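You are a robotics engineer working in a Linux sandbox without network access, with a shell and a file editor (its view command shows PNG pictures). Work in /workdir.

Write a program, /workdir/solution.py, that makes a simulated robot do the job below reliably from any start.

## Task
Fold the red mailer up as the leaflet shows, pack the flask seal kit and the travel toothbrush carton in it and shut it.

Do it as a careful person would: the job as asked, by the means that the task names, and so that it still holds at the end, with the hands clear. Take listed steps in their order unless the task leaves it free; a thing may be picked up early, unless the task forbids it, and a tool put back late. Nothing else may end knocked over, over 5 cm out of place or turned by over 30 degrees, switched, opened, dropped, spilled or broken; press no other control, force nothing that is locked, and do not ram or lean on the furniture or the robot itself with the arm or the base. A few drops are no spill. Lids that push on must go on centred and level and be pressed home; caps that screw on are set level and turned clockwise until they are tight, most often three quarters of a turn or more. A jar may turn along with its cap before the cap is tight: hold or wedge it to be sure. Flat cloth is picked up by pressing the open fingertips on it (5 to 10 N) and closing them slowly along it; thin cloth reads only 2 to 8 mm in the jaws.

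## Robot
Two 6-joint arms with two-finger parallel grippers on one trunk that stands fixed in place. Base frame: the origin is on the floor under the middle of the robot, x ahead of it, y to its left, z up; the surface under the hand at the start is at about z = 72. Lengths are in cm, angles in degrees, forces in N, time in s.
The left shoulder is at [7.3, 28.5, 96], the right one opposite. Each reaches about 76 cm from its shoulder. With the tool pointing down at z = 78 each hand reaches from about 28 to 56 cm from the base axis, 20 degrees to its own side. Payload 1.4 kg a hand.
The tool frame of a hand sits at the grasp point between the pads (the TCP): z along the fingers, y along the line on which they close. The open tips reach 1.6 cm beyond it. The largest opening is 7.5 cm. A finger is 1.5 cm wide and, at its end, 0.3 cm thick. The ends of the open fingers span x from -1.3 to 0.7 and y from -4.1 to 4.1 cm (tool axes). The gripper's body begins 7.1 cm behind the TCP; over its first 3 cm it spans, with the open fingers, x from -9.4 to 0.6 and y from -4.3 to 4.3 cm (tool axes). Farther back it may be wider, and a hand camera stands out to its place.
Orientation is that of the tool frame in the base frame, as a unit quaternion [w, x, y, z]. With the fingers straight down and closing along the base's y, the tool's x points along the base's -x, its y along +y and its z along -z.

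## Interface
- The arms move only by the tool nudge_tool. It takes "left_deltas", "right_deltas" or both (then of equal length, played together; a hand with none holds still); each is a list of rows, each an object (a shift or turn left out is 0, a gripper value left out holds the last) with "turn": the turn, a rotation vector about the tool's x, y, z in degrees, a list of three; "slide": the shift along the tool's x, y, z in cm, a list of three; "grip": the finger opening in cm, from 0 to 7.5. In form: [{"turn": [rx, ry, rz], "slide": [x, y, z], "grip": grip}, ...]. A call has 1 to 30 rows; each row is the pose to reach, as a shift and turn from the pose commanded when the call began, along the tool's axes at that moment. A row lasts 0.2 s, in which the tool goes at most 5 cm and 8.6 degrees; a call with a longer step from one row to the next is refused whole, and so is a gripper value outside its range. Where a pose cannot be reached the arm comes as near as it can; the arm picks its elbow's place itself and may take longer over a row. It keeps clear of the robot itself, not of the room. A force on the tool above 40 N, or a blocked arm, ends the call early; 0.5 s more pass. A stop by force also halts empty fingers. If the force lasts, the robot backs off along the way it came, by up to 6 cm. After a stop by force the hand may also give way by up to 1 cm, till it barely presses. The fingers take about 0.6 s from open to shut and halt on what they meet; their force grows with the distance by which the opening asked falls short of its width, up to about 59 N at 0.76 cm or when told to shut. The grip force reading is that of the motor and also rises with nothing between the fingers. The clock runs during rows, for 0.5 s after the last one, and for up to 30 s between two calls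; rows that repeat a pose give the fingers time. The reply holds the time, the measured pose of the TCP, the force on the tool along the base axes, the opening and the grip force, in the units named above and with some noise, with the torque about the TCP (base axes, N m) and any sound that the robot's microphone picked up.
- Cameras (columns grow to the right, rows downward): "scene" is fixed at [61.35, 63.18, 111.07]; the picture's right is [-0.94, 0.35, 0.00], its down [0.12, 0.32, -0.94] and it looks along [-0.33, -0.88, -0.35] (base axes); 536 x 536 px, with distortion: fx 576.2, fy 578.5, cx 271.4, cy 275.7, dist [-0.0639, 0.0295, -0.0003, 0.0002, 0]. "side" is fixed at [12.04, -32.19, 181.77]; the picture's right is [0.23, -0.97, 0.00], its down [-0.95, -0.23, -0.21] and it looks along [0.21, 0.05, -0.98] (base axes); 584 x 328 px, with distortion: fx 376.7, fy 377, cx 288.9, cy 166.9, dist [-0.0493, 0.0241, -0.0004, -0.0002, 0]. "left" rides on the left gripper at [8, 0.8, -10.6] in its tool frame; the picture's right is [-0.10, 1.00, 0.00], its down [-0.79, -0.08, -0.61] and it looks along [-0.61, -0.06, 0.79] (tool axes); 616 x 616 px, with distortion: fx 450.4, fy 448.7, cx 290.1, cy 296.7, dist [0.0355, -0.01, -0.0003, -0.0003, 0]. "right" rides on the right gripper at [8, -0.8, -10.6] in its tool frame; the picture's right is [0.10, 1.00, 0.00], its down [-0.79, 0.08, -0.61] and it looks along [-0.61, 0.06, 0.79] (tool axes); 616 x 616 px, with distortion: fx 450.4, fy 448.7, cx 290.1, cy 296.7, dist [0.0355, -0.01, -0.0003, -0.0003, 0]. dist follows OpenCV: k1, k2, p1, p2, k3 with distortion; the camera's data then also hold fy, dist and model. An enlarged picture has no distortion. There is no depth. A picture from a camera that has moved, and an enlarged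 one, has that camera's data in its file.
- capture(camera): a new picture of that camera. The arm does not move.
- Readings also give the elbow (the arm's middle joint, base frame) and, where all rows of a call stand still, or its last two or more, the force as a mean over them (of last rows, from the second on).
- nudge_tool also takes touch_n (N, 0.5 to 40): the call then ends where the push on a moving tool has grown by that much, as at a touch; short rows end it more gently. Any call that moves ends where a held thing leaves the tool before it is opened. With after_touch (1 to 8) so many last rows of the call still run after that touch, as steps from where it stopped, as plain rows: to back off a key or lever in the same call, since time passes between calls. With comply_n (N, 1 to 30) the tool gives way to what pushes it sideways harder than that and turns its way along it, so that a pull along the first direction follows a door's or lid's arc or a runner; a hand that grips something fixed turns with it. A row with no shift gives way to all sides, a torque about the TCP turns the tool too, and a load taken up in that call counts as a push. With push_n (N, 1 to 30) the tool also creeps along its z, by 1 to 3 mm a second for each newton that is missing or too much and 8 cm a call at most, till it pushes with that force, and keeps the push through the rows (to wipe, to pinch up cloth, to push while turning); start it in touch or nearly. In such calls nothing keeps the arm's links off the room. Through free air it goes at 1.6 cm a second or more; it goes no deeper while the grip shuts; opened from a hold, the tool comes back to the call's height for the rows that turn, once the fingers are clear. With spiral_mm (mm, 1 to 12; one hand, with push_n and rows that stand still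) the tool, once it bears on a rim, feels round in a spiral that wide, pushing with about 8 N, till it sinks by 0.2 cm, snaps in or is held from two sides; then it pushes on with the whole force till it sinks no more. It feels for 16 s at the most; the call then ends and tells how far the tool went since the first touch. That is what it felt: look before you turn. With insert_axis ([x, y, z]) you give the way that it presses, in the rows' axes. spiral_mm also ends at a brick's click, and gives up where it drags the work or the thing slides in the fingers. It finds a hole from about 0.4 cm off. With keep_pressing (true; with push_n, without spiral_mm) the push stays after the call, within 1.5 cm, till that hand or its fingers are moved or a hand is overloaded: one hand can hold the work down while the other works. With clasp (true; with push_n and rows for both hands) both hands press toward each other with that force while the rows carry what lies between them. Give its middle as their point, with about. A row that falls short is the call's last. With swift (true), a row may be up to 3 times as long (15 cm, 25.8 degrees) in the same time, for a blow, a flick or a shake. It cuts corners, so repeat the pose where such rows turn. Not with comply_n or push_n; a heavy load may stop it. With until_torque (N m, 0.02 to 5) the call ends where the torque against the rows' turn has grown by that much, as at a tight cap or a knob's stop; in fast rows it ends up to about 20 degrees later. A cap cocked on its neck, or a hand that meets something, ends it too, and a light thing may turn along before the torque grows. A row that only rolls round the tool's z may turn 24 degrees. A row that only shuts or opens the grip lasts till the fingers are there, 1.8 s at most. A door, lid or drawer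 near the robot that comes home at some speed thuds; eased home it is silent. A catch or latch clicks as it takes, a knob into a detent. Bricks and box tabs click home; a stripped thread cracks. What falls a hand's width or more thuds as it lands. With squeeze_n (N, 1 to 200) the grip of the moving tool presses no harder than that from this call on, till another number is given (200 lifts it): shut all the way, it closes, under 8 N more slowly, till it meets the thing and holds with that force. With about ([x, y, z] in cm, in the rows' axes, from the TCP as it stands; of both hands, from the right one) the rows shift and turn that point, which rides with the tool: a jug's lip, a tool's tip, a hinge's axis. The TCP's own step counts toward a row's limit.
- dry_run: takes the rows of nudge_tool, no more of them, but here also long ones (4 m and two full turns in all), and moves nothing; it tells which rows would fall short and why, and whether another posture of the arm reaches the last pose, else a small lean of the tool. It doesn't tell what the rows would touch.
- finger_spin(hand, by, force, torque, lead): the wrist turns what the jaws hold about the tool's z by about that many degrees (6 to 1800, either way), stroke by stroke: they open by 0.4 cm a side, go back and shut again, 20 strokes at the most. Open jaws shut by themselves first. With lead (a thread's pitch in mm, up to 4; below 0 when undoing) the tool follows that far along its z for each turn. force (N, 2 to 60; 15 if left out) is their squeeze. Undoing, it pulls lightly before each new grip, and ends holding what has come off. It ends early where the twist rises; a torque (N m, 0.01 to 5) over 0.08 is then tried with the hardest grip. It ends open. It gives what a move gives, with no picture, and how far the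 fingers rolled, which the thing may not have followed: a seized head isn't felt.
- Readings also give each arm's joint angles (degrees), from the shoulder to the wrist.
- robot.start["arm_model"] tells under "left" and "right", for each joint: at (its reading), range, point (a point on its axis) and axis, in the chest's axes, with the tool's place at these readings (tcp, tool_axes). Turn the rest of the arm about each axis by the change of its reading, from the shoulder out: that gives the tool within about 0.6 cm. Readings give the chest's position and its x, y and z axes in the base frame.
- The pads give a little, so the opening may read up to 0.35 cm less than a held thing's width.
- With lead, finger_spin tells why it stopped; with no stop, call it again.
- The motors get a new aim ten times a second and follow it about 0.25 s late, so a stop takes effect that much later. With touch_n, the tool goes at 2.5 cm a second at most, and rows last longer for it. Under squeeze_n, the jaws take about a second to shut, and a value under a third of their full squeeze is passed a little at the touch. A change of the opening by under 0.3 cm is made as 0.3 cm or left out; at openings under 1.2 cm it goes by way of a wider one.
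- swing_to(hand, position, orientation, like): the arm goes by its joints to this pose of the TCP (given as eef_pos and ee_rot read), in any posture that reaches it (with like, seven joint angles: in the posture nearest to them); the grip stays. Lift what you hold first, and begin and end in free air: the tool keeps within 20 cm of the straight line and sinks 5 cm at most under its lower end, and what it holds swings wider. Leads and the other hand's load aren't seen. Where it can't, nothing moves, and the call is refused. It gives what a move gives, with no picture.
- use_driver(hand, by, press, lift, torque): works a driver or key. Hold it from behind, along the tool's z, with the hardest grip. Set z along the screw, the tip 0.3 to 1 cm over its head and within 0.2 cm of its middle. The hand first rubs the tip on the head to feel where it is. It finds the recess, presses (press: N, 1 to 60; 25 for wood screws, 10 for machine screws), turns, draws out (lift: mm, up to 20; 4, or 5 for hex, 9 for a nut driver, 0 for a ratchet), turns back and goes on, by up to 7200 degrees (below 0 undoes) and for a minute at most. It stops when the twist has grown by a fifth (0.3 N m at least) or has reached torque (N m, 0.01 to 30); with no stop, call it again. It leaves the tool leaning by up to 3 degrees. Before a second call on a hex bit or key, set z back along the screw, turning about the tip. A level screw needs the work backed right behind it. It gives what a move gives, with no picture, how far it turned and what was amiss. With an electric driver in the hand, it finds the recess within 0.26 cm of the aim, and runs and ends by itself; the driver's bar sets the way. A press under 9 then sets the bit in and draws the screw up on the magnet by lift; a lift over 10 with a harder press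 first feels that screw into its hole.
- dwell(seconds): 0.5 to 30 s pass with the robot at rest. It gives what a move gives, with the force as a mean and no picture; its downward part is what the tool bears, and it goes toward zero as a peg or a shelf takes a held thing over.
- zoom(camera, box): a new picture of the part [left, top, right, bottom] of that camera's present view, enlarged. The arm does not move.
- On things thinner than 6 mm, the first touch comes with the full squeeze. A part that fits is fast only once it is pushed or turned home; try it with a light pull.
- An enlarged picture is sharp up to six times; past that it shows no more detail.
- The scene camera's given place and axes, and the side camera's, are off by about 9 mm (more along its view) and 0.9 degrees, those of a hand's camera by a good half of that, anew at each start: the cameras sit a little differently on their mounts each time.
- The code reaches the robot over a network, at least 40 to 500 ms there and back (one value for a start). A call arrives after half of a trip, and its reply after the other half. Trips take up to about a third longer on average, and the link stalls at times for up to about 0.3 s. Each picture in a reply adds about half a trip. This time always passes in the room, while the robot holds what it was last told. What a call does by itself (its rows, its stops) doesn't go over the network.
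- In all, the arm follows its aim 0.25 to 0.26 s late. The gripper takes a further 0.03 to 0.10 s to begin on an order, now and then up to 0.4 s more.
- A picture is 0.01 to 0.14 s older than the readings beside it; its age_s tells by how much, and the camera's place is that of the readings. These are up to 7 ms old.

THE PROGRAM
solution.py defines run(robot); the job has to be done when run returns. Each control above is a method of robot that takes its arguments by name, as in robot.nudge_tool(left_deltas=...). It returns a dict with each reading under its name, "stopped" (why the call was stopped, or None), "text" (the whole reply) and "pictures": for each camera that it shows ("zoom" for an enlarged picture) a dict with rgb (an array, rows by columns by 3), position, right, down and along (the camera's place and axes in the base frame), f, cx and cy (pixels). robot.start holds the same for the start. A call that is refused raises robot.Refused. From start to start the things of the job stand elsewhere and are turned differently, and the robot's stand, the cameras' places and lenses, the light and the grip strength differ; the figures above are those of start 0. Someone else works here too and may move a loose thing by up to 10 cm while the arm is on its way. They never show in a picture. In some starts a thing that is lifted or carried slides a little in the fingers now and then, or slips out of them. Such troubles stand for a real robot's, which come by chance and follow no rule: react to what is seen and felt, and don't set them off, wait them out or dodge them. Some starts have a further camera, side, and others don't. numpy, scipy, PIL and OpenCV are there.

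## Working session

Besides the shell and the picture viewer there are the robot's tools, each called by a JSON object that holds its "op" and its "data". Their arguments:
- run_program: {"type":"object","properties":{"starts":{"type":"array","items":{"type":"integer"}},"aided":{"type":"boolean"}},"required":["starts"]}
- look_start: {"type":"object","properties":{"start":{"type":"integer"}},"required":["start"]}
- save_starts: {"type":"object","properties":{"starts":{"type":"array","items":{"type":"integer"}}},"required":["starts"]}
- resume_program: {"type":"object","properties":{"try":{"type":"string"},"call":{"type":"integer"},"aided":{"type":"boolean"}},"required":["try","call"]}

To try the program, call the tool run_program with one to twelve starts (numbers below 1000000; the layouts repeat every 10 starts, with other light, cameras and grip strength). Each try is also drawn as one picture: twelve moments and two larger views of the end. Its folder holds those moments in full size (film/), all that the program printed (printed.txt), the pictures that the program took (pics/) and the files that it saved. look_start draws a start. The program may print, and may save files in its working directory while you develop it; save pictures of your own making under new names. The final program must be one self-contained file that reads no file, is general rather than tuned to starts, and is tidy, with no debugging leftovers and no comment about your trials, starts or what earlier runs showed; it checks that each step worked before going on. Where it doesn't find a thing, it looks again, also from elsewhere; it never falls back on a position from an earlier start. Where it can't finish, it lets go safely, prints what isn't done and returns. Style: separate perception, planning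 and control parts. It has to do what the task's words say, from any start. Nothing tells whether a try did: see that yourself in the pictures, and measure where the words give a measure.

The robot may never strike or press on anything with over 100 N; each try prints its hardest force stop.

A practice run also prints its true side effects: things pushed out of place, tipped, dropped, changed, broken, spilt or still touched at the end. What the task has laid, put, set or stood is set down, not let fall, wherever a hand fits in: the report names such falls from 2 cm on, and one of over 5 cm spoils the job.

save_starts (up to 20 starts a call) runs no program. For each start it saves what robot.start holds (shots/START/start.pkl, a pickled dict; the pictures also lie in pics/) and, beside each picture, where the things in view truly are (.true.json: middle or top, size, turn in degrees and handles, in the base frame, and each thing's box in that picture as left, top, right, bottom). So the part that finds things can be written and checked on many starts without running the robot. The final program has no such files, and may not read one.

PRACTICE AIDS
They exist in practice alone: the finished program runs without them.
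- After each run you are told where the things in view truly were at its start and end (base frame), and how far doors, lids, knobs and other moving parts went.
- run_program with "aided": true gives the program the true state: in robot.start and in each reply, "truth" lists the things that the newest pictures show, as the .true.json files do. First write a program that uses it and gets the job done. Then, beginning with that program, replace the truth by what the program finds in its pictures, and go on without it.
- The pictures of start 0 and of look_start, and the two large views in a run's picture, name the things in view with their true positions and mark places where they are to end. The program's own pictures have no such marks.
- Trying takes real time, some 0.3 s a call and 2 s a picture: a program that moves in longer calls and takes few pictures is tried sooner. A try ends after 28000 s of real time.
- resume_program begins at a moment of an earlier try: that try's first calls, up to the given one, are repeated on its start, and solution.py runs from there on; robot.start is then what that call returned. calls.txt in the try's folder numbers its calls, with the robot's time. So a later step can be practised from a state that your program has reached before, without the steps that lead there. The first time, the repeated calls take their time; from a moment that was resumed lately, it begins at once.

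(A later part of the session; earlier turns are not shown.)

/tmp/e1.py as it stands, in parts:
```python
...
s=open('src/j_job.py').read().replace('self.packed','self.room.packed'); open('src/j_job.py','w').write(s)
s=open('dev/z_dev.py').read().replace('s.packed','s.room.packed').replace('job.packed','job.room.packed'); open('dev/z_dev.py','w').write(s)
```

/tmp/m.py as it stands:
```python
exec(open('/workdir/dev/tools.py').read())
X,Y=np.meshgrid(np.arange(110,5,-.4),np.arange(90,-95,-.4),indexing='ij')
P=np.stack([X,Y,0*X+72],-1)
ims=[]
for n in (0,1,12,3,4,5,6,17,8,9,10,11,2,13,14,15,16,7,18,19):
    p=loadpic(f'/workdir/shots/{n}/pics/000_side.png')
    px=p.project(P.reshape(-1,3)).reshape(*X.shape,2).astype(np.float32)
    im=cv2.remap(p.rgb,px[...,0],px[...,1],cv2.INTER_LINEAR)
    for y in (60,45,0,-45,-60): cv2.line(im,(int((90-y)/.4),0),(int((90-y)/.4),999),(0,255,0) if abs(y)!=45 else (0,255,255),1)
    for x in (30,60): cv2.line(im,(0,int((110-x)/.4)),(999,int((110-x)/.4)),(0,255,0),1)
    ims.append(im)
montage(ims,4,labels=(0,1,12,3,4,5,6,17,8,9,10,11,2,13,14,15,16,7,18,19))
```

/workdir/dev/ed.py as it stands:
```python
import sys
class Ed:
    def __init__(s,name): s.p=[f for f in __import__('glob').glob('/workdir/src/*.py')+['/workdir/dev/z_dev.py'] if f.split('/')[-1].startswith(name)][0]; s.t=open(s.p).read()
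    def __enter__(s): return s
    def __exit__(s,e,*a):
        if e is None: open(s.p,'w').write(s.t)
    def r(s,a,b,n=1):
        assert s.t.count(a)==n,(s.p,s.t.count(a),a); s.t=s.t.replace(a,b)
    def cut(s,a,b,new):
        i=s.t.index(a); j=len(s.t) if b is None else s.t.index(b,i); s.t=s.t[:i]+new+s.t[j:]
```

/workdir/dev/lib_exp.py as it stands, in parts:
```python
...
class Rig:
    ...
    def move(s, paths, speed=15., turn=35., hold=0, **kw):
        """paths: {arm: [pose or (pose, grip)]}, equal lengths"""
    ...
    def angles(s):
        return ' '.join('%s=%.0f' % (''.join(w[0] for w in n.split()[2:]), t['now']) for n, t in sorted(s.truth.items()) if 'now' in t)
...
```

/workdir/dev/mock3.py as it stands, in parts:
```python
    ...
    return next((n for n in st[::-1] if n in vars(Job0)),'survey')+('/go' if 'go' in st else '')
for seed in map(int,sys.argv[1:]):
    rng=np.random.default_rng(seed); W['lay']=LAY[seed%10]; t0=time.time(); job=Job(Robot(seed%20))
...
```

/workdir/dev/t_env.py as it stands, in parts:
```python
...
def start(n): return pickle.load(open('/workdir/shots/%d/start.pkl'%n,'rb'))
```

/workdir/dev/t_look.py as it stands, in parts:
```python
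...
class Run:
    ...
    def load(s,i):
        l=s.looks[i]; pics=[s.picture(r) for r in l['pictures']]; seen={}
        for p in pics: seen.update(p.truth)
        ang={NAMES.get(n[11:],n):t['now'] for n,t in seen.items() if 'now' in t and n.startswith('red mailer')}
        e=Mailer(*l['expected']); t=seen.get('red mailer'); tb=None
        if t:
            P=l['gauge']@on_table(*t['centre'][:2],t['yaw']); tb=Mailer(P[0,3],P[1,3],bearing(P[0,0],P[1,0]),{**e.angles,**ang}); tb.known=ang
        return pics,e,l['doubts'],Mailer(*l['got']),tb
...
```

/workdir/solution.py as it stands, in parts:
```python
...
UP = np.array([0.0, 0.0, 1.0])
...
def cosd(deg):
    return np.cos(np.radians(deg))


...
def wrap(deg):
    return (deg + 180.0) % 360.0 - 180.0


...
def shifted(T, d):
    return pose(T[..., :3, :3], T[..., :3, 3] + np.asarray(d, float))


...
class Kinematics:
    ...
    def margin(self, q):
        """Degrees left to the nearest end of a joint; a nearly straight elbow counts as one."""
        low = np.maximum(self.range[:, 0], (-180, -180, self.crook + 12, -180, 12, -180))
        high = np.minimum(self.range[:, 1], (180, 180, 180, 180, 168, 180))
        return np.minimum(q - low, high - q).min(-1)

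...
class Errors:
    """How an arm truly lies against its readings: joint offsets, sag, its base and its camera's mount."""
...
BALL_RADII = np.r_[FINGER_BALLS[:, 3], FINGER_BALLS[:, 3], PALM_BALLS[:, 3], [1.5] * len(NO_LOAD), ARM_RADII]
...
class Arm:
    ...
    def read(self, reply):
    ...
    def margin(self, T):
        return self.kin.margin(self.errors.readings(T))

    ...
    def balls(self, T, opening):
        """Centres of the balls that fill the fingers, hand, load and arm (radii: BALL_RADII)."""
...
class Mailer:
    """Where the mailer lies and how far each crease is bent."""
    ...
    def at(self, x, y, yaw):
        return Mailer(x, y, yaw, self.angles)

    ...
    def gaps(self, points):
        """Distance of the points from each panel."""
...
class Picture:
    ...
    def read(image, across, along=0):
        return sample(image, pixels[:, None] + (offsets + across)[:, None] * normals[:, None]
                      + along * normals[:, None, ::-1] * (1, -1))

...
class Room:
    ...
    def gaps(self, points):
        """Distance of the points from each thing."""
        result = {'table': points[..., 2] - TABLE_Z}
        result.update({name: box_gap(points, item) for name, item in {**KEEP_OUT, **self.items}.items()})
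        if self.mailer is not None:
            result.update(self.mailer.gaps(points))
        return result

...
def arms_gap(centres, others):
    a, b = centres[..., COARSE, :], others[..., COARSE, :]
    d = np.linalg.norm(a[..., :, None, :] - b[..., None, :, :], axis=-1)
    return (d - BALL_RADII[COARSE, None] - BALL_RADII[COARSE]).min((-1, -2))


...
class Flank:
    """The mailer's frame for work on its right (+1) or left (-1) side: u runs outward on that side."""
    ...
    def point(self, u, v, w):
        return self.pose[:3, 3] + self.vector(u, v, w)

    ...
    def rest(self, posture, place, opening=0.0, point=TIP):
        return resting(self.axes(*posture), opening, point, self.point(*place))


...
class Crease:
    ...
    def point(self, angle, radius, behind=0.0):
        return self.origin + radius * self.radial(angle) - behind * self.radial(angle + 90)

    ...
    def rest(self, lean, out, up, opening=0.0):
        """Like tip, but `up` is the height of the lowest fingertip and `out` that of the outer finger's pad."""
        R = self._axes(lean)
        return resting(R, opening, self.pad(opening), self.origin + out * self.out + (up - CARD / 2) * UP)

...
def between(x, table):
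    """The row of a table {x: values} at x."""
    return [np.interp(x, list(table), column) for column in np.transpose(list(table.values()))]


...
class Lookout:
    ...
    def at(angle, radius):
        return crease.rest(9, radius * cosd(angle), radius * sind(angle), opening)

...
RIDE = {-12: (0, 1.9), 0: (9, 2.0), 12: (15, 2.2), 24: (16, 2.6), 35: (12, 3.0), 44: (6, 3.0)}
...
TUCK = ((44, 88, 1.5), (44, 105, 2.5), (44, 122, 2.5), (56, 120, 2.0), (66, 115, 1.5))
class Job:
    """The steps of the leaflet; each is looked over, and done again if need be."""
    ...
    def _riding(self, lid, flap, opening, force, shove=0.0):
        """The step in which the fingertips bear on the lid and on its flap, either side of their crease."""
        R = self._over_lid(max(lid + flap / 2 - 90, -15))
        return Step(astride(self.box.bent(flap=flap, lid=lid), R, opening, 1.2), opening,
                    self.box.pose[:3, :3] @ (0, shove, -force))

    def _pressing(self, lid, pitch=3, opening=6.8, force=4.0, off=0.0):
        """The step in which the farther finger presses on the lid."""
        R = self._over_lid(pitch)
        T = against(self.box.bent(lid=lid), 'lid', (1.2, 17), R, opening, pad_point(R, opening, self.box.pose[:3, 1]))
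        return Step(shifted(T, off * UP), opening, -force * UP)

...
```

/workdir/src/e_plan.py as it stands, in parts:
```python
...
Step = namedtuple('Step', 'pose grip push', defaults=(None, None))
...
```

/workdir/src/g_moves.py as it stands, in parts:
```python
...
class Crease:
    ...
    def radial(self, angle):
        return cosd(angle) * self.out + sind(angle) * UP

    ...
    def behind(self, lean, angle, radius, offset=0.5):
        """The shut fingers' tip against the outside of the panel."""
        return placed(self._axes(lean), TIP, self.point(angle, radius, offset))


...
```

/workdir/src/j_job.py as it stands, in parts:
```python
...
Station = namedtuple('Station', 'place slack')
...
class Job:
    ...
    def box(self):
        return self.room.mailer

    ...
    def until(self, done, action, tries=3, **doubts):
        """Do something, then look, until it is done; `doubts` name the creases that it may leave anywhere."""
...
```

```bash
cd /workdir && cat src/b_*.py src/e_*.py
```

```text
# ===========================================================================
# The robot: kinematics, the errors of its readings, and its bulk
# ===========================================================================

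TIP = np.array([-0.2, 0.0, 1.6])
FULL_OPEN = 7.5
JOINT_STIFFNESS = np.array([80.0, 80.0, 80.0, 13.0, 12.0, 13.0])
JOINT_STICTION = np.array([0.17, 0.42, 0.28, 0.25, 0.28, 0.22])


class Kinematics:
    """One arm: shoulder yaw, three pitches, wrist yaw and roll, from the robot's own description."""

    def __init__(self, model, chest):
        keep = [0, 1, 3, 4, 5, 6]
        self.at = np.array(model['at'], float)[keep]
        self.range = np.array(model['range'], float)[keep]
        self.point = np.array(model['point'], float)[keep] + chest
        self.axis = unit(np.array(model['axis'], float)[keep])
        self.tool = pose(nearest_rotation(np.transpose(model['tool_axes'])), np.add(model['tcp'], chest))
        T, p, axes = self.chain([0, 0, 90, 0, 90, 0])
        centre = np.array([p[4, 0], p[0, 1], p[5, 2]])
        self.sense = np.sign(axes[0, 2])
        self.wrist = apply(inv(T), centre) * (1, 0, 1)
        self.shoulder = (p[1, 0] - p[0, 0], p[1, 2])
        self.links = (p[2, 2] - p[1, 2], np.linalg.norm(p[3] - p[2]), centre[0] - p[3, 0])
        self.crook = bearing(p[3, 0] - p[2, 0], p[3, 2] - p[2, 2])

    def chain(self, q):
        """Tool pose, and each joint's point and axis, at the joint angles q."""
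        q = np.asarray(q, float)
        T = pose(p=np.zeros(q.shape[:-1] + (3,)))
        points, axes = [], []
        for i in range(6):
            points.append(apply(T, self.point[i]))
            axes.append(T[..., :3, :3] @ self.axis[i])
            T = T @ turn_about(self.point[i], self.axis[i], q[..., i] - self.at[i])
        return T @ self.tool, np.stack(points, -2), np.stack(axes, -2)

    def solve(self, T):
        """Joint angles for a tool pose; beyond the arm's length the elbow comes out of its range."""
        upper, fore, last = self.links
        d = apply(T, self.wrist) - self.point[0]
        yaw = bearing(d[..., 0], d[..., 1])
        R = rot(UP, -yaw) @ T[..., :3, :3]
        x, z = R[..., 0], R[..., 2]
        pitch = bearing(z[..., 0], -z[..., 2])
        out = np.hypot(d[..., 0], d[..., 1]) - self.shoulder[0] - last * cosd(pitch)
        up = d[..., 2] + self.point[0, 2] - self.shoulder[1] + last * sind(pitch)
        c = (out ** 2 + up ** 2 - upper ** 2 - fore ** 2) / (2 * upper * fore)
        bend = np.degrees(np.arccos(np.clip(c, -1, 1)))
        shoulder = 90 - bearing(out, up) - bearing(upper + fore * cosd(bend), fore * sind(bend))
        elbow = bend + self.crook - 100 * np.maximum(c - 1, 0)
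        x0 = np.stack([-sind(pitch), 0 * pitch, -cosd(pitch)], -1)
        roll = bearing((x * x0).sum(-1), (x * np.cross(z, x0)).sum(-1))
        swing = np.degrees(np.arcsin(np.clip(-z[..., 1], -1, 1)))
        return np.stack([self.sense * yaw, shoulder, elbow, wrap(pitch - shoulder - elbow + 90),
                         90 + self.sense * swing, self.sense * roll], -1)

    def margin(self, q):
        """Degrees left to the nearest end of a joint; a nearly straight elbow counts as one."""
        low = np.maximum(self.range[:, 0], (-180, -180, self.crook + 12, -180, 12, -180))
        high = np.minimum(self.range[:, 1], (180, 180, 180, 180, 168, 180))
        return np.minimum(q - low, high - q).min(-1)

    def gravity(self, q):
        """Rough torque of the arm's own weight on each joint (N m)."""
        T, points, axes = self.chain(q)
        torque = np.zeros(np.shape(q))
        for mass, centre, joint in ((1.5, points[..., 1:3, :].mean(-2), 1), (1.0, points[..., 2:4, :].mean(-2), 2),
                                    (0.4, points[..., 4, :], 3), (1.0, apply(T, (-4.3, 0, -10)), 5)):
            moment = (np.cross(centre[..., None, :] - points, -0.0981 * mass * UP) * axes).sum(-1)
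            torque[..., :joint + 1] += moment[..., :joint + 1]
        return torque


class Errors:
    """How an arm truly lies against its readings: joint offsets, sag, its base and its camera's mount."""

    SPREAD = np.array([1.0, 1.0, 1.0, 3.5, 2.0, 2.0] + [0.35, 0.35, 0.7] + [0.5] * 3
                      + [0.01, 0.1, 0.1, 0.3, 0.3, 0.3] + [0.8] * 3 + [1.5, 0.4, 0.4])

    def __init__(self, kin, values=None):
        self.kin = kin
        self.values = np.zeros(24) if values is None else np.asarray(values, float)
        v = self.values
        self.offset, self.sag = v[:6], v[12:18]
        self.mount = pose(from_rotvec(v[9:12]), v[6:9])
        R = from_rotvec(v[18:21])
        self.base = pose(R, v[21:24] + kin.point[0] - R @ kin.point[0])

    def true_joints(self, q):
        return q + self.offset + self.sag * self.kin.gravity(q)

    def true_pose(self, q):
        return self.base @ self.kin.chain(self.true_joints(q))[0]

    def readings(self, T):
        """The joint readings at which the tool truly has the pose T."""
        q = self.kin.solve(inv(self.base) @ T)
        return q - self.offset - self.sag * self.kin.gravity(q - self.offset)


def _finger_balls():
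    """Balls [x, y, z, radius] that fill a finger whose pad lies in the plane y = 0."""
    balls = []
    for z, back, thick in ((1.38, -0.9, 0.3), (0.9, -1.3, 0.4), (0.3, -1.8, 0.55), (-0.4, -2.3, 0.75),
                           (-1.3, -3.0, 1.05), (-2.4, -4.0, 1.5), (-3.7, -5.7, 2.1), (-5.6, -9.4, 2.7)):
        r = max(thick / 2, 0.2)
        count = max(2, math.ceil((0.55 - back - 2 * r) / (1.8 * r)) + 1)
        balls += [(x, thick / 2, z, r) for x in np.linspace(back + r, 0.55 - r, count)]
    return np.array(balls)


def _palm_balls():
    balls = [(x, y, -8.5, 1.5) for x in (-8.0, -5.6, -3.2, -0.8) for y in (-2.9, -1.0, 1.0, 2.9)]
    balls += [(-4.3, 0, z, 3.1) for z in (-11.5, -14.0, -16.5, -19.0)]
    balls += [(x, 0.15 * x, -11.5, 1.0) for x in (0.0, 1.6, 3.2, 4.8, 6.4)]
    return np.array(balls + [(8.6, 1.3, -11.2, 1.9)])


FINGER_BALLS, PALM_BALLS = _finger_balls(), _palm_balls()
FINGERS = 2 * len(FINGER_BALLS)
NO_LOAD = np.tile((-4.3, 0.0, -12.0), (5, 1))
ARM_RADII = [4.2, 4.5, 5.5, 5.2, 4.6, 4.2, 4.0, 3.8, 3.8, 3.2, 3.2, 3.0]
BALL_RADII = np.r_[FINGER_BALLS[:, 3], FINGER_BALLS[:, 3], PALM_BALLS[:, 3], [1.5] * len(NO_LOAD), ARM_RADII]
BALL_DEPTH = np.r_[FINGER_BALLS[:, 2], FINGER_BALLS[:, 2], np.full(len(BALL_RADII) - FINGERS, -10.0)]


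def finger_centres(opening):
    finger = FINGER_BALLS[:, :3] + np.multiply.outer(opening, (0, 0.5, 0))[..., None, :]
    return np.concatenate([finger, finger * (1, -1, 1)], -2)


def resting(R, opening, point, target):
    """The pose with axes R that has `point` over the target and its lowest fingertip at the target's height."""
    T = placed(R, point, target)
    lowest = (apply(T, finger_centres(opening))[:, 2] - BALL_RADII[:FINGERS]).min()
    return shifted(T, (target[2] - lowest) * UP)


def camera_pose(picture):
    return pose(nearest_rotation(np.column_stack([picture[axis] for axis in ('right', 'down', 'along')])),
                picture['position'])


class Arm:
    """What is known of one arm: where it is, and what it was last told."""

    def __init__(self, name, start):
        self.name = name
        self.side = 1 if name == 'left' else -1
        self.kin = Kinematics(start['arm_model'][name], np.array(start['chest position'], float))
        self.errors = Errors(self.kin)
        self.load = NO_LOAD
        self.read(start)
        self.forget_aim()
        self.mount = inv(self.raw) @ camera_pose(start['pictures'][name])

    def read(self, reply):
        w, x, y, z = reply[self.name + '_ee_rot']
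        self.raw = pose(Rotation.from_quat((x, y, z, w)).as_matrix(), reply[self.name + '_eef_pos'])
        self.q = self.kin.solve(self.raw)
        self.pose = self.errors.true_pose(self.q)
        self.force = np.array(reply.get(self.name + '_mean force', reply[self.name + '_wrist_force']))
        self.opening = reply[self.name + '_grip_width']
        self.squeeze = reply[self.name + '_finger_force']

    def forget_aim(self):
        self.sent, self.aim = self.raw, self.pose
        self.push, self.point, self.grip = np.zeros(3), TIP, self.opening
        self.wanted, self.lead = self.q, np.zeros(6)

    def recalibrate(self, errors):
        self.errors = errors
        self.pose, self.aim = errors.true_pose(self.q), errors.true_pose(self.wanted)

    def miss(self):
        """How far the working point is from where it should be."""
        return np.linalg.norm(apply(self.aim, self.point) - apply(self.pose, self.point))

    def camera(self, T):
        return T @ self.mount @ self.errors.mount

    def margin(self, T):
        return self.kin.margin(self.errors.readings(T))

    def order(self, T, push):
        """The next pose to ask for, so that the soft, sticky arm gets to the true pose T and exerts `push`."""
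        q = self.errors.readings(T)
        self.lead = np.clip(self.lead + 2.5 * (q - self.wanted), -JOINT_STICTION, JOINT_STICTION)
        self.wanted = q
        _, points, axes = self.kin.chain(q + self.errors.offset)
        torque = np.cross(axes, apply(T, self.point) - points) @ push / 100
        q = q + self.lead + np.degrees(torque / JOINT_STIFFNESS)
        return self.kin.chain(np.clip(q, self.kin.range[:, 0] + 1, self.kin.range[:, 1] - 1))[0]

    def balls(self, T, opening):
        """Centres of the balls that fill the fingers, hand, load and arm (radii: BALL_RADII)."""
        _, points, _ = self.kin.chain(self.kin.solve(T))
        shoulder, elbow, pitch = (points[..., joint, :] for joint in (1, 2, 3))
        centre = apply(T, self.kin.wrist)
        out = unit(points[..., 4, :] - centre)
        arm = [shoulder + s * (elbow - shoulder) for s in (0.6, 0.8)]
        arm += [elbow + s * (pitch - elbow) for s in np.linspace(0, 1, 7)]
        arm += [centre + 5 * out, centre + 8 * out, (pitch + centre + 7 * out) / 2]
        fingers = apply(T, finger_centres(np.broadcast_to(opening, T.shape[:-2])))
        palm = apply(T, np.concatenate([PALM_BALLS[:, :3] * (1, self.side, 1), self.load]))
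        return np.concatenate([fingers, palm, np.stack(arm, -2)], -2)


# ===========================================================================
# Planning: what the arms must keep clear of, and ways through it
# ===========================================================================

Step = namedtuple('Step', 'pose grip push', defaults=(None, None))


def box_gap(points, item):
    """Distance of points from a box."""
    return np.linalg.norm(np.maximum(np.abs(apply(inv(item.pose), points)) - np.multiply(item.size, 0.5), 0), axis=-1)


# The robot's own stand, and the far right part of the table, where the leaflet leans on its easel.
KEEP_OUT = {'stand': Item(pose(p=(0, 0, 75)), (34.4, 108, 30)),
            'mast': Item(pose(p=(-4, 0, 110)), (20, 30, 60)),
            'leaflet': Item(on_table(65, -12, -17) @ pose(rot((0, 1, 0), 26)) @ pose(p=(20, -40, 16)), (40, 80, 32))}


class Room:
    """The mailer and the articles on the table as last seen, and the heights of those that are packed."""

    def __init__(self):
        self.mailer = None
        self.items = {}
        self.packed = {}
        self.table_x = 32.0

    def without(self, article):
        room = copy.copy(self)
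        room.items = {other: item for other, item in self.items.items() if other != article}
        return room

    def gaps(self, points):
        """Distance of the points from each thing."""
        result = {'table': points[..., 2] - TABLE_Z}
        result.update({name: box_gap(points, item) for name, item in {**KEEP_OUT, **self.items}.items()})
        if self.mailer is not None:
            result.update(self.mailer.gaps(points))
        return result

    def clearance(self, arm, T, opening, other=None, skip=()):
        """The least gap between the arm and anything else, at each of the stacked poses T."""
        centres = arm.balls(T, opening)
        least = (np.min([g for name, g in self.gaps(centres).items() if name not in skip], 0) - BALL_RADII).min(-1)
        if other is not None:
            least = np.minimum(least, arms_gap(centres, other.balls(other.pose, other.opening)) - ARMS_APART)
        return least


ARMS_APART = 1.0


def gap_to_leaflet(arm, T):
    return (box_gap(arm.balls(T, 0.0), KEEP_OUT['leaflet']) - BALL_RADII).min(-1)


def arms_gap(centres, others):
    a, b = centres[..., COARSE, :], others[..., COARSE, :]
    d = np.linalg.norm(a[..., :, None, :] - b[..., None, :, :], axis=-1)
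    return (d - BALL_RADII[COARSE, None] - BALL_RADII[COARSE]).min((-1, -2))


COARSE = np.flatnonzero((BALL_RADII > 0.5) | (BALL_DEPTH > 1))
JOINT_REACH = np.array([0.8, 0.8, 0.7, 0.5, 0.4, 0.2])


def plan_transit(room, arm, other, goal, opening, berth=2.0):
    """Poses that lead the arm to the goal through free air, found by two trees that grow in joint space."""
    kin = arm.kin
    ends = [kin.solve(arm.aim), kin.solve(goal)]
    end_poses = kin.chain(ends)[0]
    skip = ['leaflet'] if gap_to_leaflet(arm, end_poses).min() < berth else []
    end_gaps = room.clearance(arm, end_poses, opening, other, skip)
    least_margin = min(3.0, arm.margin(end_poses).min() - 0.5)

    def length(a, b):
        return np.abs(a - b) @ JOINT_REACH

    def line(a, b, step):
        return np.linspace(a, b, int(length(a, b) / step) + 2)[1:]

    def free(a, b):
        q = line(a, b, 2.0)
        T = kin.chain(q)[0]
        need = np.min([np.minimum(berth, g - 0.25 + 0.08 * length(q, e)) for g, e in zip(end_gaps, ends)], 0)
        return arm.margin(T).min() >= least_margin and (room.clearance(arm, T, opening, other, skip) >= need).all()

    def search():
        rng = np.random.default_rng(0)
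        trees = [[[ends[0]]], [[ends[1]]]]
        for k in range(600):
            mine, theirs = trees[k % 2], trees[1 - k % 2]
            if k < 8:
                target = kin.solve(shifted(end_poses[k % 2], (6, 12, 20, 28)[k // 2] * unit((-(k // 4) / 2, 0, 1))))
            else:
                target = ends[0] + rng.uniform(-0.1, 1.1, 6) * (ends[1] - ends[0]) + rng.normal(0, 22, 6)
            branch = min(mine, key=lambda path: length(path[-1], target))
            target = branch[-1] + (target - branch[-1]) * min(1, 40 / (length(branch[-1], target) + 1e-6))
            if not free(branch[-1], target):
                continue
            mine.append(branch + [target])
            for far in sorted(theirs, key=lambda path: length(path[-1], target))[:3]:
                if free(target, far[-1]):
                    return (mine[-1] + far[::-1])[::1 - 2 * (k % 2)]
        raise Trouble('no free way for the %s arm' % arm.name)

    path = ends if free(*ends) else search()
    i = 0
    while i < len(path) - 2:
        j = next(j for j in range(len(path) - 1, i, -1) if j == i + 1 or free(path[i], path[j]))
        path, i = path[:i + 1] + path[j:], i + 1
    return list(kin.chain(np.concatenate([line(a, b, 5.0) for a, b in zip(path, path[1:])]))[0][:-1]) + [goal]
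```

```bash
cd /workdir && sed -e 's/^for seed in map/import builtins\n_go=Rig0.go\ndef go(s,arm,goal,*a,**k):\n    if arm.margin(goal)<4 and caller().startswith("_lean"): print("  goal q",np.round(arm.errors.readings(goal)),"margin",np.round(arm.margin(goal),1),"box",np.round([s.room.mailer.x,s.room.mailer.y,s.room.mailer.yaw],1),s.room.mailer.angles["lid"],s.room.mailer.angles["flap"],np.round(arm.errors.offset,1)); pickle.dump((arm.errors.values,),open("\/tmp\/e.pkl","wb"))\n    return _go(s,arm,goal,*a,**k)\nRig0.go=go\nfor seed in map/' dev/mock3.py > /tmp/m.py && timeout 500 python3 /tmp/m.py 1 2>&1 | tail
```

```text
  goal q [ 22.  65.   4.  95.  61. -32.] margin -22.1 box [ 41.8  -0.4 -63.5] -14.66676899524703 61.225863323877256 [ 0.7  0.4 -0.4  1.6  0.6  0.5]
1 TROUBLE _close a pose is out of the left arm's reach ['_close', '_lean_lid', 'go']
  goal q [ 23.  65.   8.  91.  61. -32.] margin -17.5 box [ 41.3  -0.4 -63.8] -12.827363094772705 62.669095319319624 [ 0.7  0.4 -0.4  1.6  0.6  0.5]
1 TROUBLE _close a pose is out of the left arm's reach ['_close', '_lean_lid', 'go']
1 FAILED shutting the lid a pose is out of the left arm's reach ['<module>', 'shut', 'until']
1 32s; 
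margin 
table _carry:-0.7 _lift_side:0.4
zone _fold_ear:-0.0 _fold_ear/go:0.1
arms _press_home:0.6 _press_home/go:1.2
```

```bash
cd /workdir && cat dev/t_look.py | head -60; cat > /tmp/t.py <<'E'
import glob,pickle
exec(compile(''.join(open(f).read() for f in sorted(glob.glob('/workdir/src/[a-j]_*.py'))),'solution.py','exec'))
class Robot:
    def __init__(s,st): s.start=st
for n in range(20,30):
    f='/workdir/runs/085_start%d'%n
    st=pickle.load(open(glob.glob(f+'/**/start.pkl',recursive=True)[0],'rb')); S=pickle.load(open(glob.glob(f+'/**/states.pkl',recursive=True)[0],'rb'))
    ks=sorted(S); job=Job(Robot(st)); k=[k for k in ks if abs(wrap(S[k]['box'][2]+62))<8 and S[k]['box'][3]['flap']>40][0]
    for a,v in zip(job.rig.arms,S[k]['errors']): a.errors=Errors(a.kin,v)
    b=Mailer(*S[k]['box']); out=[]
    for bb in (b,b.at(42,-1,-62),b.at(42,-3.5,-67),b.at(42,1.5,-57),b.at(42,-3.5,-57)):
        job.room.mailer=bb; lid,flap=b.angles['lid'],b.angles['flap']
        first=job._riding(lid,flap,between(lid,RIDE)[1],0)
        out.append((round(float(job.rig.left.margin(shifted(first.pose,3*UP)))),round(float(job.rig.left.margin(first.pose)))))
    print(n,np.round(S[k]['errors'][0][18:],1),np.round([b.x,b.y,b.yaw,lid,flap],1),out)
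E
python3 /tmp/t.py
```

```text
# replay of looks: L = looks(run); pics, expected, truebox = L.load(i)
exec(open('/workdir/dev/t_see.py').read())
NAMES = {'front wall':'front','back wall':'back','lid':'lid','tuck flap':'flap'}
for _s,_l in (('left','L'),('right','R')):
    for _a,_b in (('front ear','front_ear'),('back ear','back_ear'),('outer wall','outer'),('wall top','top'),('inner wall','inner'),('lid wing','wing')): NAMES[_s+' '+_a]=_b+_l
def short(n): return n.replace('front_ear','fe').replace('back_ear','be').replace('outer','o').replace('inner','i').replace('top','t').replace('wing','w')
def rundir(n): return glob.glob('/workdir/runs/%03d_start%s*'%(int(str(n).partition('.')[0]),str(n).partition('.')[2]))[0] if '.' not in str(n) else '/workdir/runs/%03d_start%s'%(int(n.split('.')[0]),n.split('.')[1])
class Run:
    def __init__(s,n):
        s.n=n; s.d=rundir(n); s.start=pickle.load(open(s.d+'/start.pkl','rb'))
        s.looks=pickle.load(open(s.d+'/looks.pkl','rb')) if os.path.exists(s.d+'/looks.pkl') else []
        caps=[int(l.split()[0]) for l in open(s.d+'/calls.txt') if l.split()[-1] in('capture','zoom')]
        fs=[f for f in sorted(glob.glob(s.d+'/pics/*.png'),key=lambda f:int(os.path.basename(f).split('_')[0])) if not os.path.basename(f).startswith('000')]
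        s.files=dict(zip(caps[::-1],fs[::-1])); s.arms=[Arm('left',s.start),Arm('right',s.start)]
    def data(s,n):
        f=s.files[n]; c=json.load(open(f[:-4]+'.json')); c['rgb']=cv2.imread(f)[:,:,::-1].copy(); return c
    def picture(s,r):
        for a,(name,v,P,o) in zip(s.arms,r['arms']): a.errors=Errors(a.kin,v); a.pose=P; a.opening=o
        d=s.data(r['n']); p=Picture(d,s.arms,r['camera']); p.rgb=d['rgb']; p.truth=r['truth']; p.n=r['n']; return p
    def index(s,n): return next(i for i,l in enumerate(s.looks) if l['pictures'][-1]['n']>=n)
    def load(s,i):
        l=s.looks[i]; pics=[s.picture(r) for r in l['pictures']]; seen={}
        for p in pics: seen.update(p.truth)
        ang={NAMES.get(n[11:],n):t['now'] for n,t in seen.items() if 'now' in t and n.startswith('red mailer')}
        e=Mailer(*l['expected']); t=seen.get('red mailer'); tb=None
        if t:
            P=l['gauge']@on_table(*t['centre'][:2],t['yaw']); tb=Mailer(P[0,3],P[1,3],bearing(P[0,0],P[1,0]),{**e.angles,**ang}); tb.known=ang
        return pics,e,l['doubts'],Mailer(*l['got']),tb
def bright(rgb): return np.clip(255*(rgb/255.)**0.75,0,255).astype(np.uint8)
def misfit_image(p,box):
    model,scale=silhouette(box,p),p.scale(box.pose[:3,3])
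    _,labels=cv2.connectedComponents(opened(p.red,1).astype(np.uint8)); att=np.isin(labels,labels[model&(labels>0)])
    bad=opened(att&~model|model&p.light,0.3*scale)
    im=bright(p.rgb); im[p.hidden]=im[p.hidden]//2+np.uint8([0,0,90]); im[bad]=(255,255,0); return wire(p,box,im)
def restore(run,call):
    r=Run(run); S=pickle.load(open(r.d+'/states.pkl','rb')); S=S[min(k for k in S if k>=call)]
    room=Room(); room.mailer=Mailer(*S['box']); room.table_x=S['table_x']; room.items={a:Item(*S['items'][a.hue]) for a in (KIT,CARTON) if a.hue in S['items']}
    for a,v in zip(r.arms,S['errors']): a.recalibrate(Errors(a.kin,v))
    return r,room,r.arms[0],r.arms[1]
def put(arm,T,opening=None):
    arm.pose=arm.aim=T; arm.q=arm.wanted=arm.errors.readings(T)
    if opening is not None: arm.opening=opening
def part(i): return 'f%.0f'%(1.6-BALL_DEPTH[i]) if i<FINGERS else ('cam' if FINGERS+20<=i<FINGERS+26 else 'palm' if i<FINGERS+20 else 'load' if i<FINGERS+31 else 'arm%d'%(i-FINGERS-31))
def near(room,arm,T,op,n=3,skip=0):
    C=arm.balls(T,op); far=np.flatnonzero(BALL_DEPTH<1.6-skip); G={k:(g-BALL_RADII)[far] for k,g in room.gaps(C).items()}
    return 'm%.0f '%arm.margin(T)+' '.join('%s:%.1f(%s)'%(k,g,part(far[i])) for g,k,i in sorted((g.min(),k,g.argmin()) for k,g in G.items())[:n])
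def apart(a,Ta,oa,b,Tb,ob):
    A,B=a.balls(Ta,oa),b.balls(Tb,ob); d=np.linalg.norm(A[:,None]-B[None],axis=-1)-BALL_RADII[:,None]-BALL_RADII; i,j=np.unravel_index(d.argmin(),d.shape); return '%.1f(%s-%s)'%(d.min(),part(i),part(j))
20 [ 0.1 -1.2 -0.2  0.2 -0.4 -0.1] [ 40.1  -0.9 -62.2 -11.3  64.6] [(23, 30), (13, 23), (-19, 0), (25, 32), (15, 25)]
21 [ 0.1 -0.9  0.2  0.4  0.3 -0.2] [ 40.5  -1.1 -62.5  -7.7  61.2] [(23, 31), (15, 25), (-17, 3), (27, 34), (17, 26)]
22 [ 0.1 -0.5 -0.  -0.4  0.1 -0. ] [ 40.5  -0.8 -61.9 -10.   63. ] [(17, 25), (9, 20), (-22, -13), (20, 27), (12, 22)]
23 [-0.2 -0.8  0.   0.1 -0.  -0.3] [ 40.2  -0.8 -61.9 -10.9  64.8] [(23, 31), (10, 21), (-21, -12), (25, 32), (13, 23)]
24 [ 0.2 -0.8 -0.1 -1.5  0.3  0.2] [ 40.8  -0.9 -62.2 -10.6  63.8] [(8, 17), (-14, 10), (-30, -22), (13, 21), (-7, 13)]
25 [ 0.  -1.6  0.   0.1 -0.2 -0.2] [ 40.5  -0.9 -62.2  -9.8  63.2] [(21, 28), (12, 22), (-20, -1), (24, 31), (14, 24)]
26 [ 0.  -0.9  0.1  0.6 -0.1 -0.3] [ 40.8  -1.  -62.9  -9.3  63.1] [(24, 31), (17, 26), (-15, 7), (28, 35), (19, 28)]
27 [ 0.2 -0.8  0.  -0.   0.1  0.1] [ 40.3  -1.1 -63.  -10.8  64.6] [(18, 25), (10, 21), (-21, -9), (22, 29), (13, 23)]
28 [ 0.1 -0.9  0.3  1.1  0.1 -0.3] [ 40.5  -0.9 -62.3 -10.   63.2] [(25, 32), (19, 28), (-14, 10), (28, 35), (20, 29)]
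29 [ 0.1 -0.7 -0.  -0.8  0.2 -0.1] [ 40.5  -0.9 -62.3 -10.   64. ] [(15, 25), (-1, 15), (-27, -18), (21, 29), (4, 17)]
```

```bash
cd /workdir && cat > /tmp/t.py <<'E'
import glob,pickle
exec(compile(''.join(open(f).read() for f in sorted(glob.glob('/workdir/src/[a-j]_*.py'))),'solution.py','exec'))
class Robot:
    def __init__(s,st): s.start=st
jobs=[]
for n in range(20,30):
    f='/workdir/runs/085_start%d'%n
    st=pickle.load(open(glob.glob(f+'/**/start.pkl',recursive=True)[0],'rb')); S=pickle.load(open(glob.glob(f+'/**/states.pkl',recursive=True)[0],'rb'))
    ks=sorted(S); job=Job(Robot(st)); k=[k for k in ks if abs(wrap(S[k]['box'][2]+62))<8 and S[k]['box'][3]['flap']>40][0]
    for a,v in zip(job.rig.arms,S[k]['errors']): a.errors=Errors(a.kin,v)
    job.b=Mailer(*S[k]['box']); jobs.append(job); print(n,np.round(S[k]['errors'][0][21:],1),np.round(S[k]['errors'][1][21:],1), job.rig.left.kin.point[0].round(1), 'table_x',round(S[k]['table_x'],1))
for place in ((40.5,-1,-62),(40,0,-62),(39.5,0,-62),(39.5,1,-62),(39,0,-62),(40,1,-62),(40,1,-58),(39.5,0,-58)):
    R=[]
    for job in jobs:
        job.room.mailer=b=job.b.at(*place); lid,flap=b.angles['lid'],b.angles['flap']; L,Rr=job.rig.arms
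        first=job._riding(lid,flap,between(lid,RIDE)[1],0)
        ride=[job._riding(a,flap+g,o,3).pose for a,(g,o) in RIDE.items() if a>lid+5]
        tuck=[job._riding(a,f,8.7*cosd(f/2),3).pose for a,f,*_ in TUCK]
        press=[job._pressing(69,22,5.).pose,job._pressing(72,12,5.6).pose,job._pressing(90).pose,job._pressing(90,off=11).pose]
        H=Flank(b,1).rest((25,-6,-100),(9.55,1.2,6.5))
        R.append([L.margin(shifted(first.pose,3*UP)),L.margin(np.array(ride)).min(),L.margin(np.array(tuck)).min(),L.margin(np.array(press)).min(),Rr.margin(np.array([H,shifted(H,2.5*UP)])).min(),
          arms_gap(L.balls(np.array(tuck+press[:2]),4.),Rr.balls(H,0.)).min(), min((job.room.gaps(L.balls(np.array(tuck+press),4.))[k]-BALL_RADII).min() for k in ('stand','mast')), min((job.room.gaps(Rr.balls(H,0.))[k]-BALL_RADII).min() for k in ('stand','mast'))])
    print(place,np.round(np.min(R,0),1))
E
python3 /tmp/t.py
```

```text
20 [ 0.2 -0.4 -0.1] [-0.2  0.4  0.1] [ 6.  30.  91.9] table_x 25.0
21 [ 0.4  0.3 -0.2] [-0.4 -0.3  0.1] [ 6.  30.  91.9] table_x 25.0
22 [-0.4  0.1 -0. ] [ 0.4 -0.1 -0.2] [ 6.  30.  91.9] table_x 32.0
23 [ 0.1 -0.  -0.3] [-0.1  0.  -0.1] [ 6.  30.  91.9] table_x 25.1
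24 [-1.5  0.3  0.2] [ 1.5 -0.3 -0. ] [ 6.  30.  91.9] table_x 32.0
25 [ 0.1 -0.2 -0.2] [-0.1  0.2 -0.3] [ 6.  30.  91.9] table_x 25.0
26 [ 0.6 -0.1 -0.3] [-0.6  0.1  0. ] [ 6.  30.  91.9] table_x 25.0
27 [-0.   0.1  0.1] [ 0.  -0.1  0.1] [ 6.  30.  91.9] table_x 31.6
28 [ 1.1  0.1 -0.3] [-1.2 -0.1 -0. ] [ 6.  30.  91.9] table_x 25.0
29 [-0.8  0.2 -0.1] [ 0.8 -0.2 -0.2] [ 6.  30.  91.9] table_x 28.0
(40.5, -1, -62) [ 9.6 24.  49.  44.2 21.6  4.2  4.  10.8]
(40, 0, -62) [12.6 25.6 49.1 45.4 22.9  4.2  3.8 10.9]
(39.5, 0, -62) [14.2 26.8 48.7 45.8 24.3  4.2  3.6 11.1]
(39.5, 1, -62) [14.8 27.  49.2 46.4 24.1  4.2  3.6 11. ]
(39, 0, -62) [15.7 27.8 48.4 46.2 25.6  4.2  3.3 11.3]
(40, 1, -62) [13.3 26.  49.5 46.  22.7  4.2  3.8 10.7]
(40, 1, -58) [18.  29.7 47.1 46.1 16.4  4.2  3.9  9.9]
(39.5, 0, -58) [18.9 30.4 46.4 45.9 18.6  4.2  3.7 10.4]
```

```bash
cd /workdir && sed -n 15p src/c_box.py; sed -n '316p;421p' src/d_see.py; python3 - <<'E'
exec(open('dev/ed.py').read())
with Ed('j_') as e:
    e.r("SLANTED = Station((40.5, -1, -62), (1.5, 2.5, 5.0))","SLANTED = Station((40, 0.5, -59), (1.0, 2.0, 3.0))")
    e.r("""        rig.move(worker, *[Step(crease.behind(55, a, r), None, 25 / r * crease.radial(a + 90)) for a, r in way], speed=8)""",
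"""        rig.move(worker, *[Step(crease.behind(55, a, r), None, 25 / r * crease.radial(a + 90)) for a, r in way],
                 speed=8)""")
    e.r("""                self.until(lambda: self.box.angles[ear] > 65, partial(self._fold_ear, side, wall), **{ear: 12, wall: 10})""",
"""                self.until(lambda: self.box.angles[ear] > 65, partial(self._fold_ear, side, wall),
                           **{ear: 12, wall: 10})""")
E
```

```text
    """name: (parent, point on the crease, crease axis, outline on the flat blank); the base can tip on its rear crease."""
    return [box.bent(**{'outer' + name[-1]: angle, 'top' + name[-1]: curl / 2, name: curl / 2}) for angle, curl in states]
                C = inv(blank.pose) @ errors[arm].true_pose(np.array([s.q for s in own])) @ arm.mount @ errors[arm].mount
```

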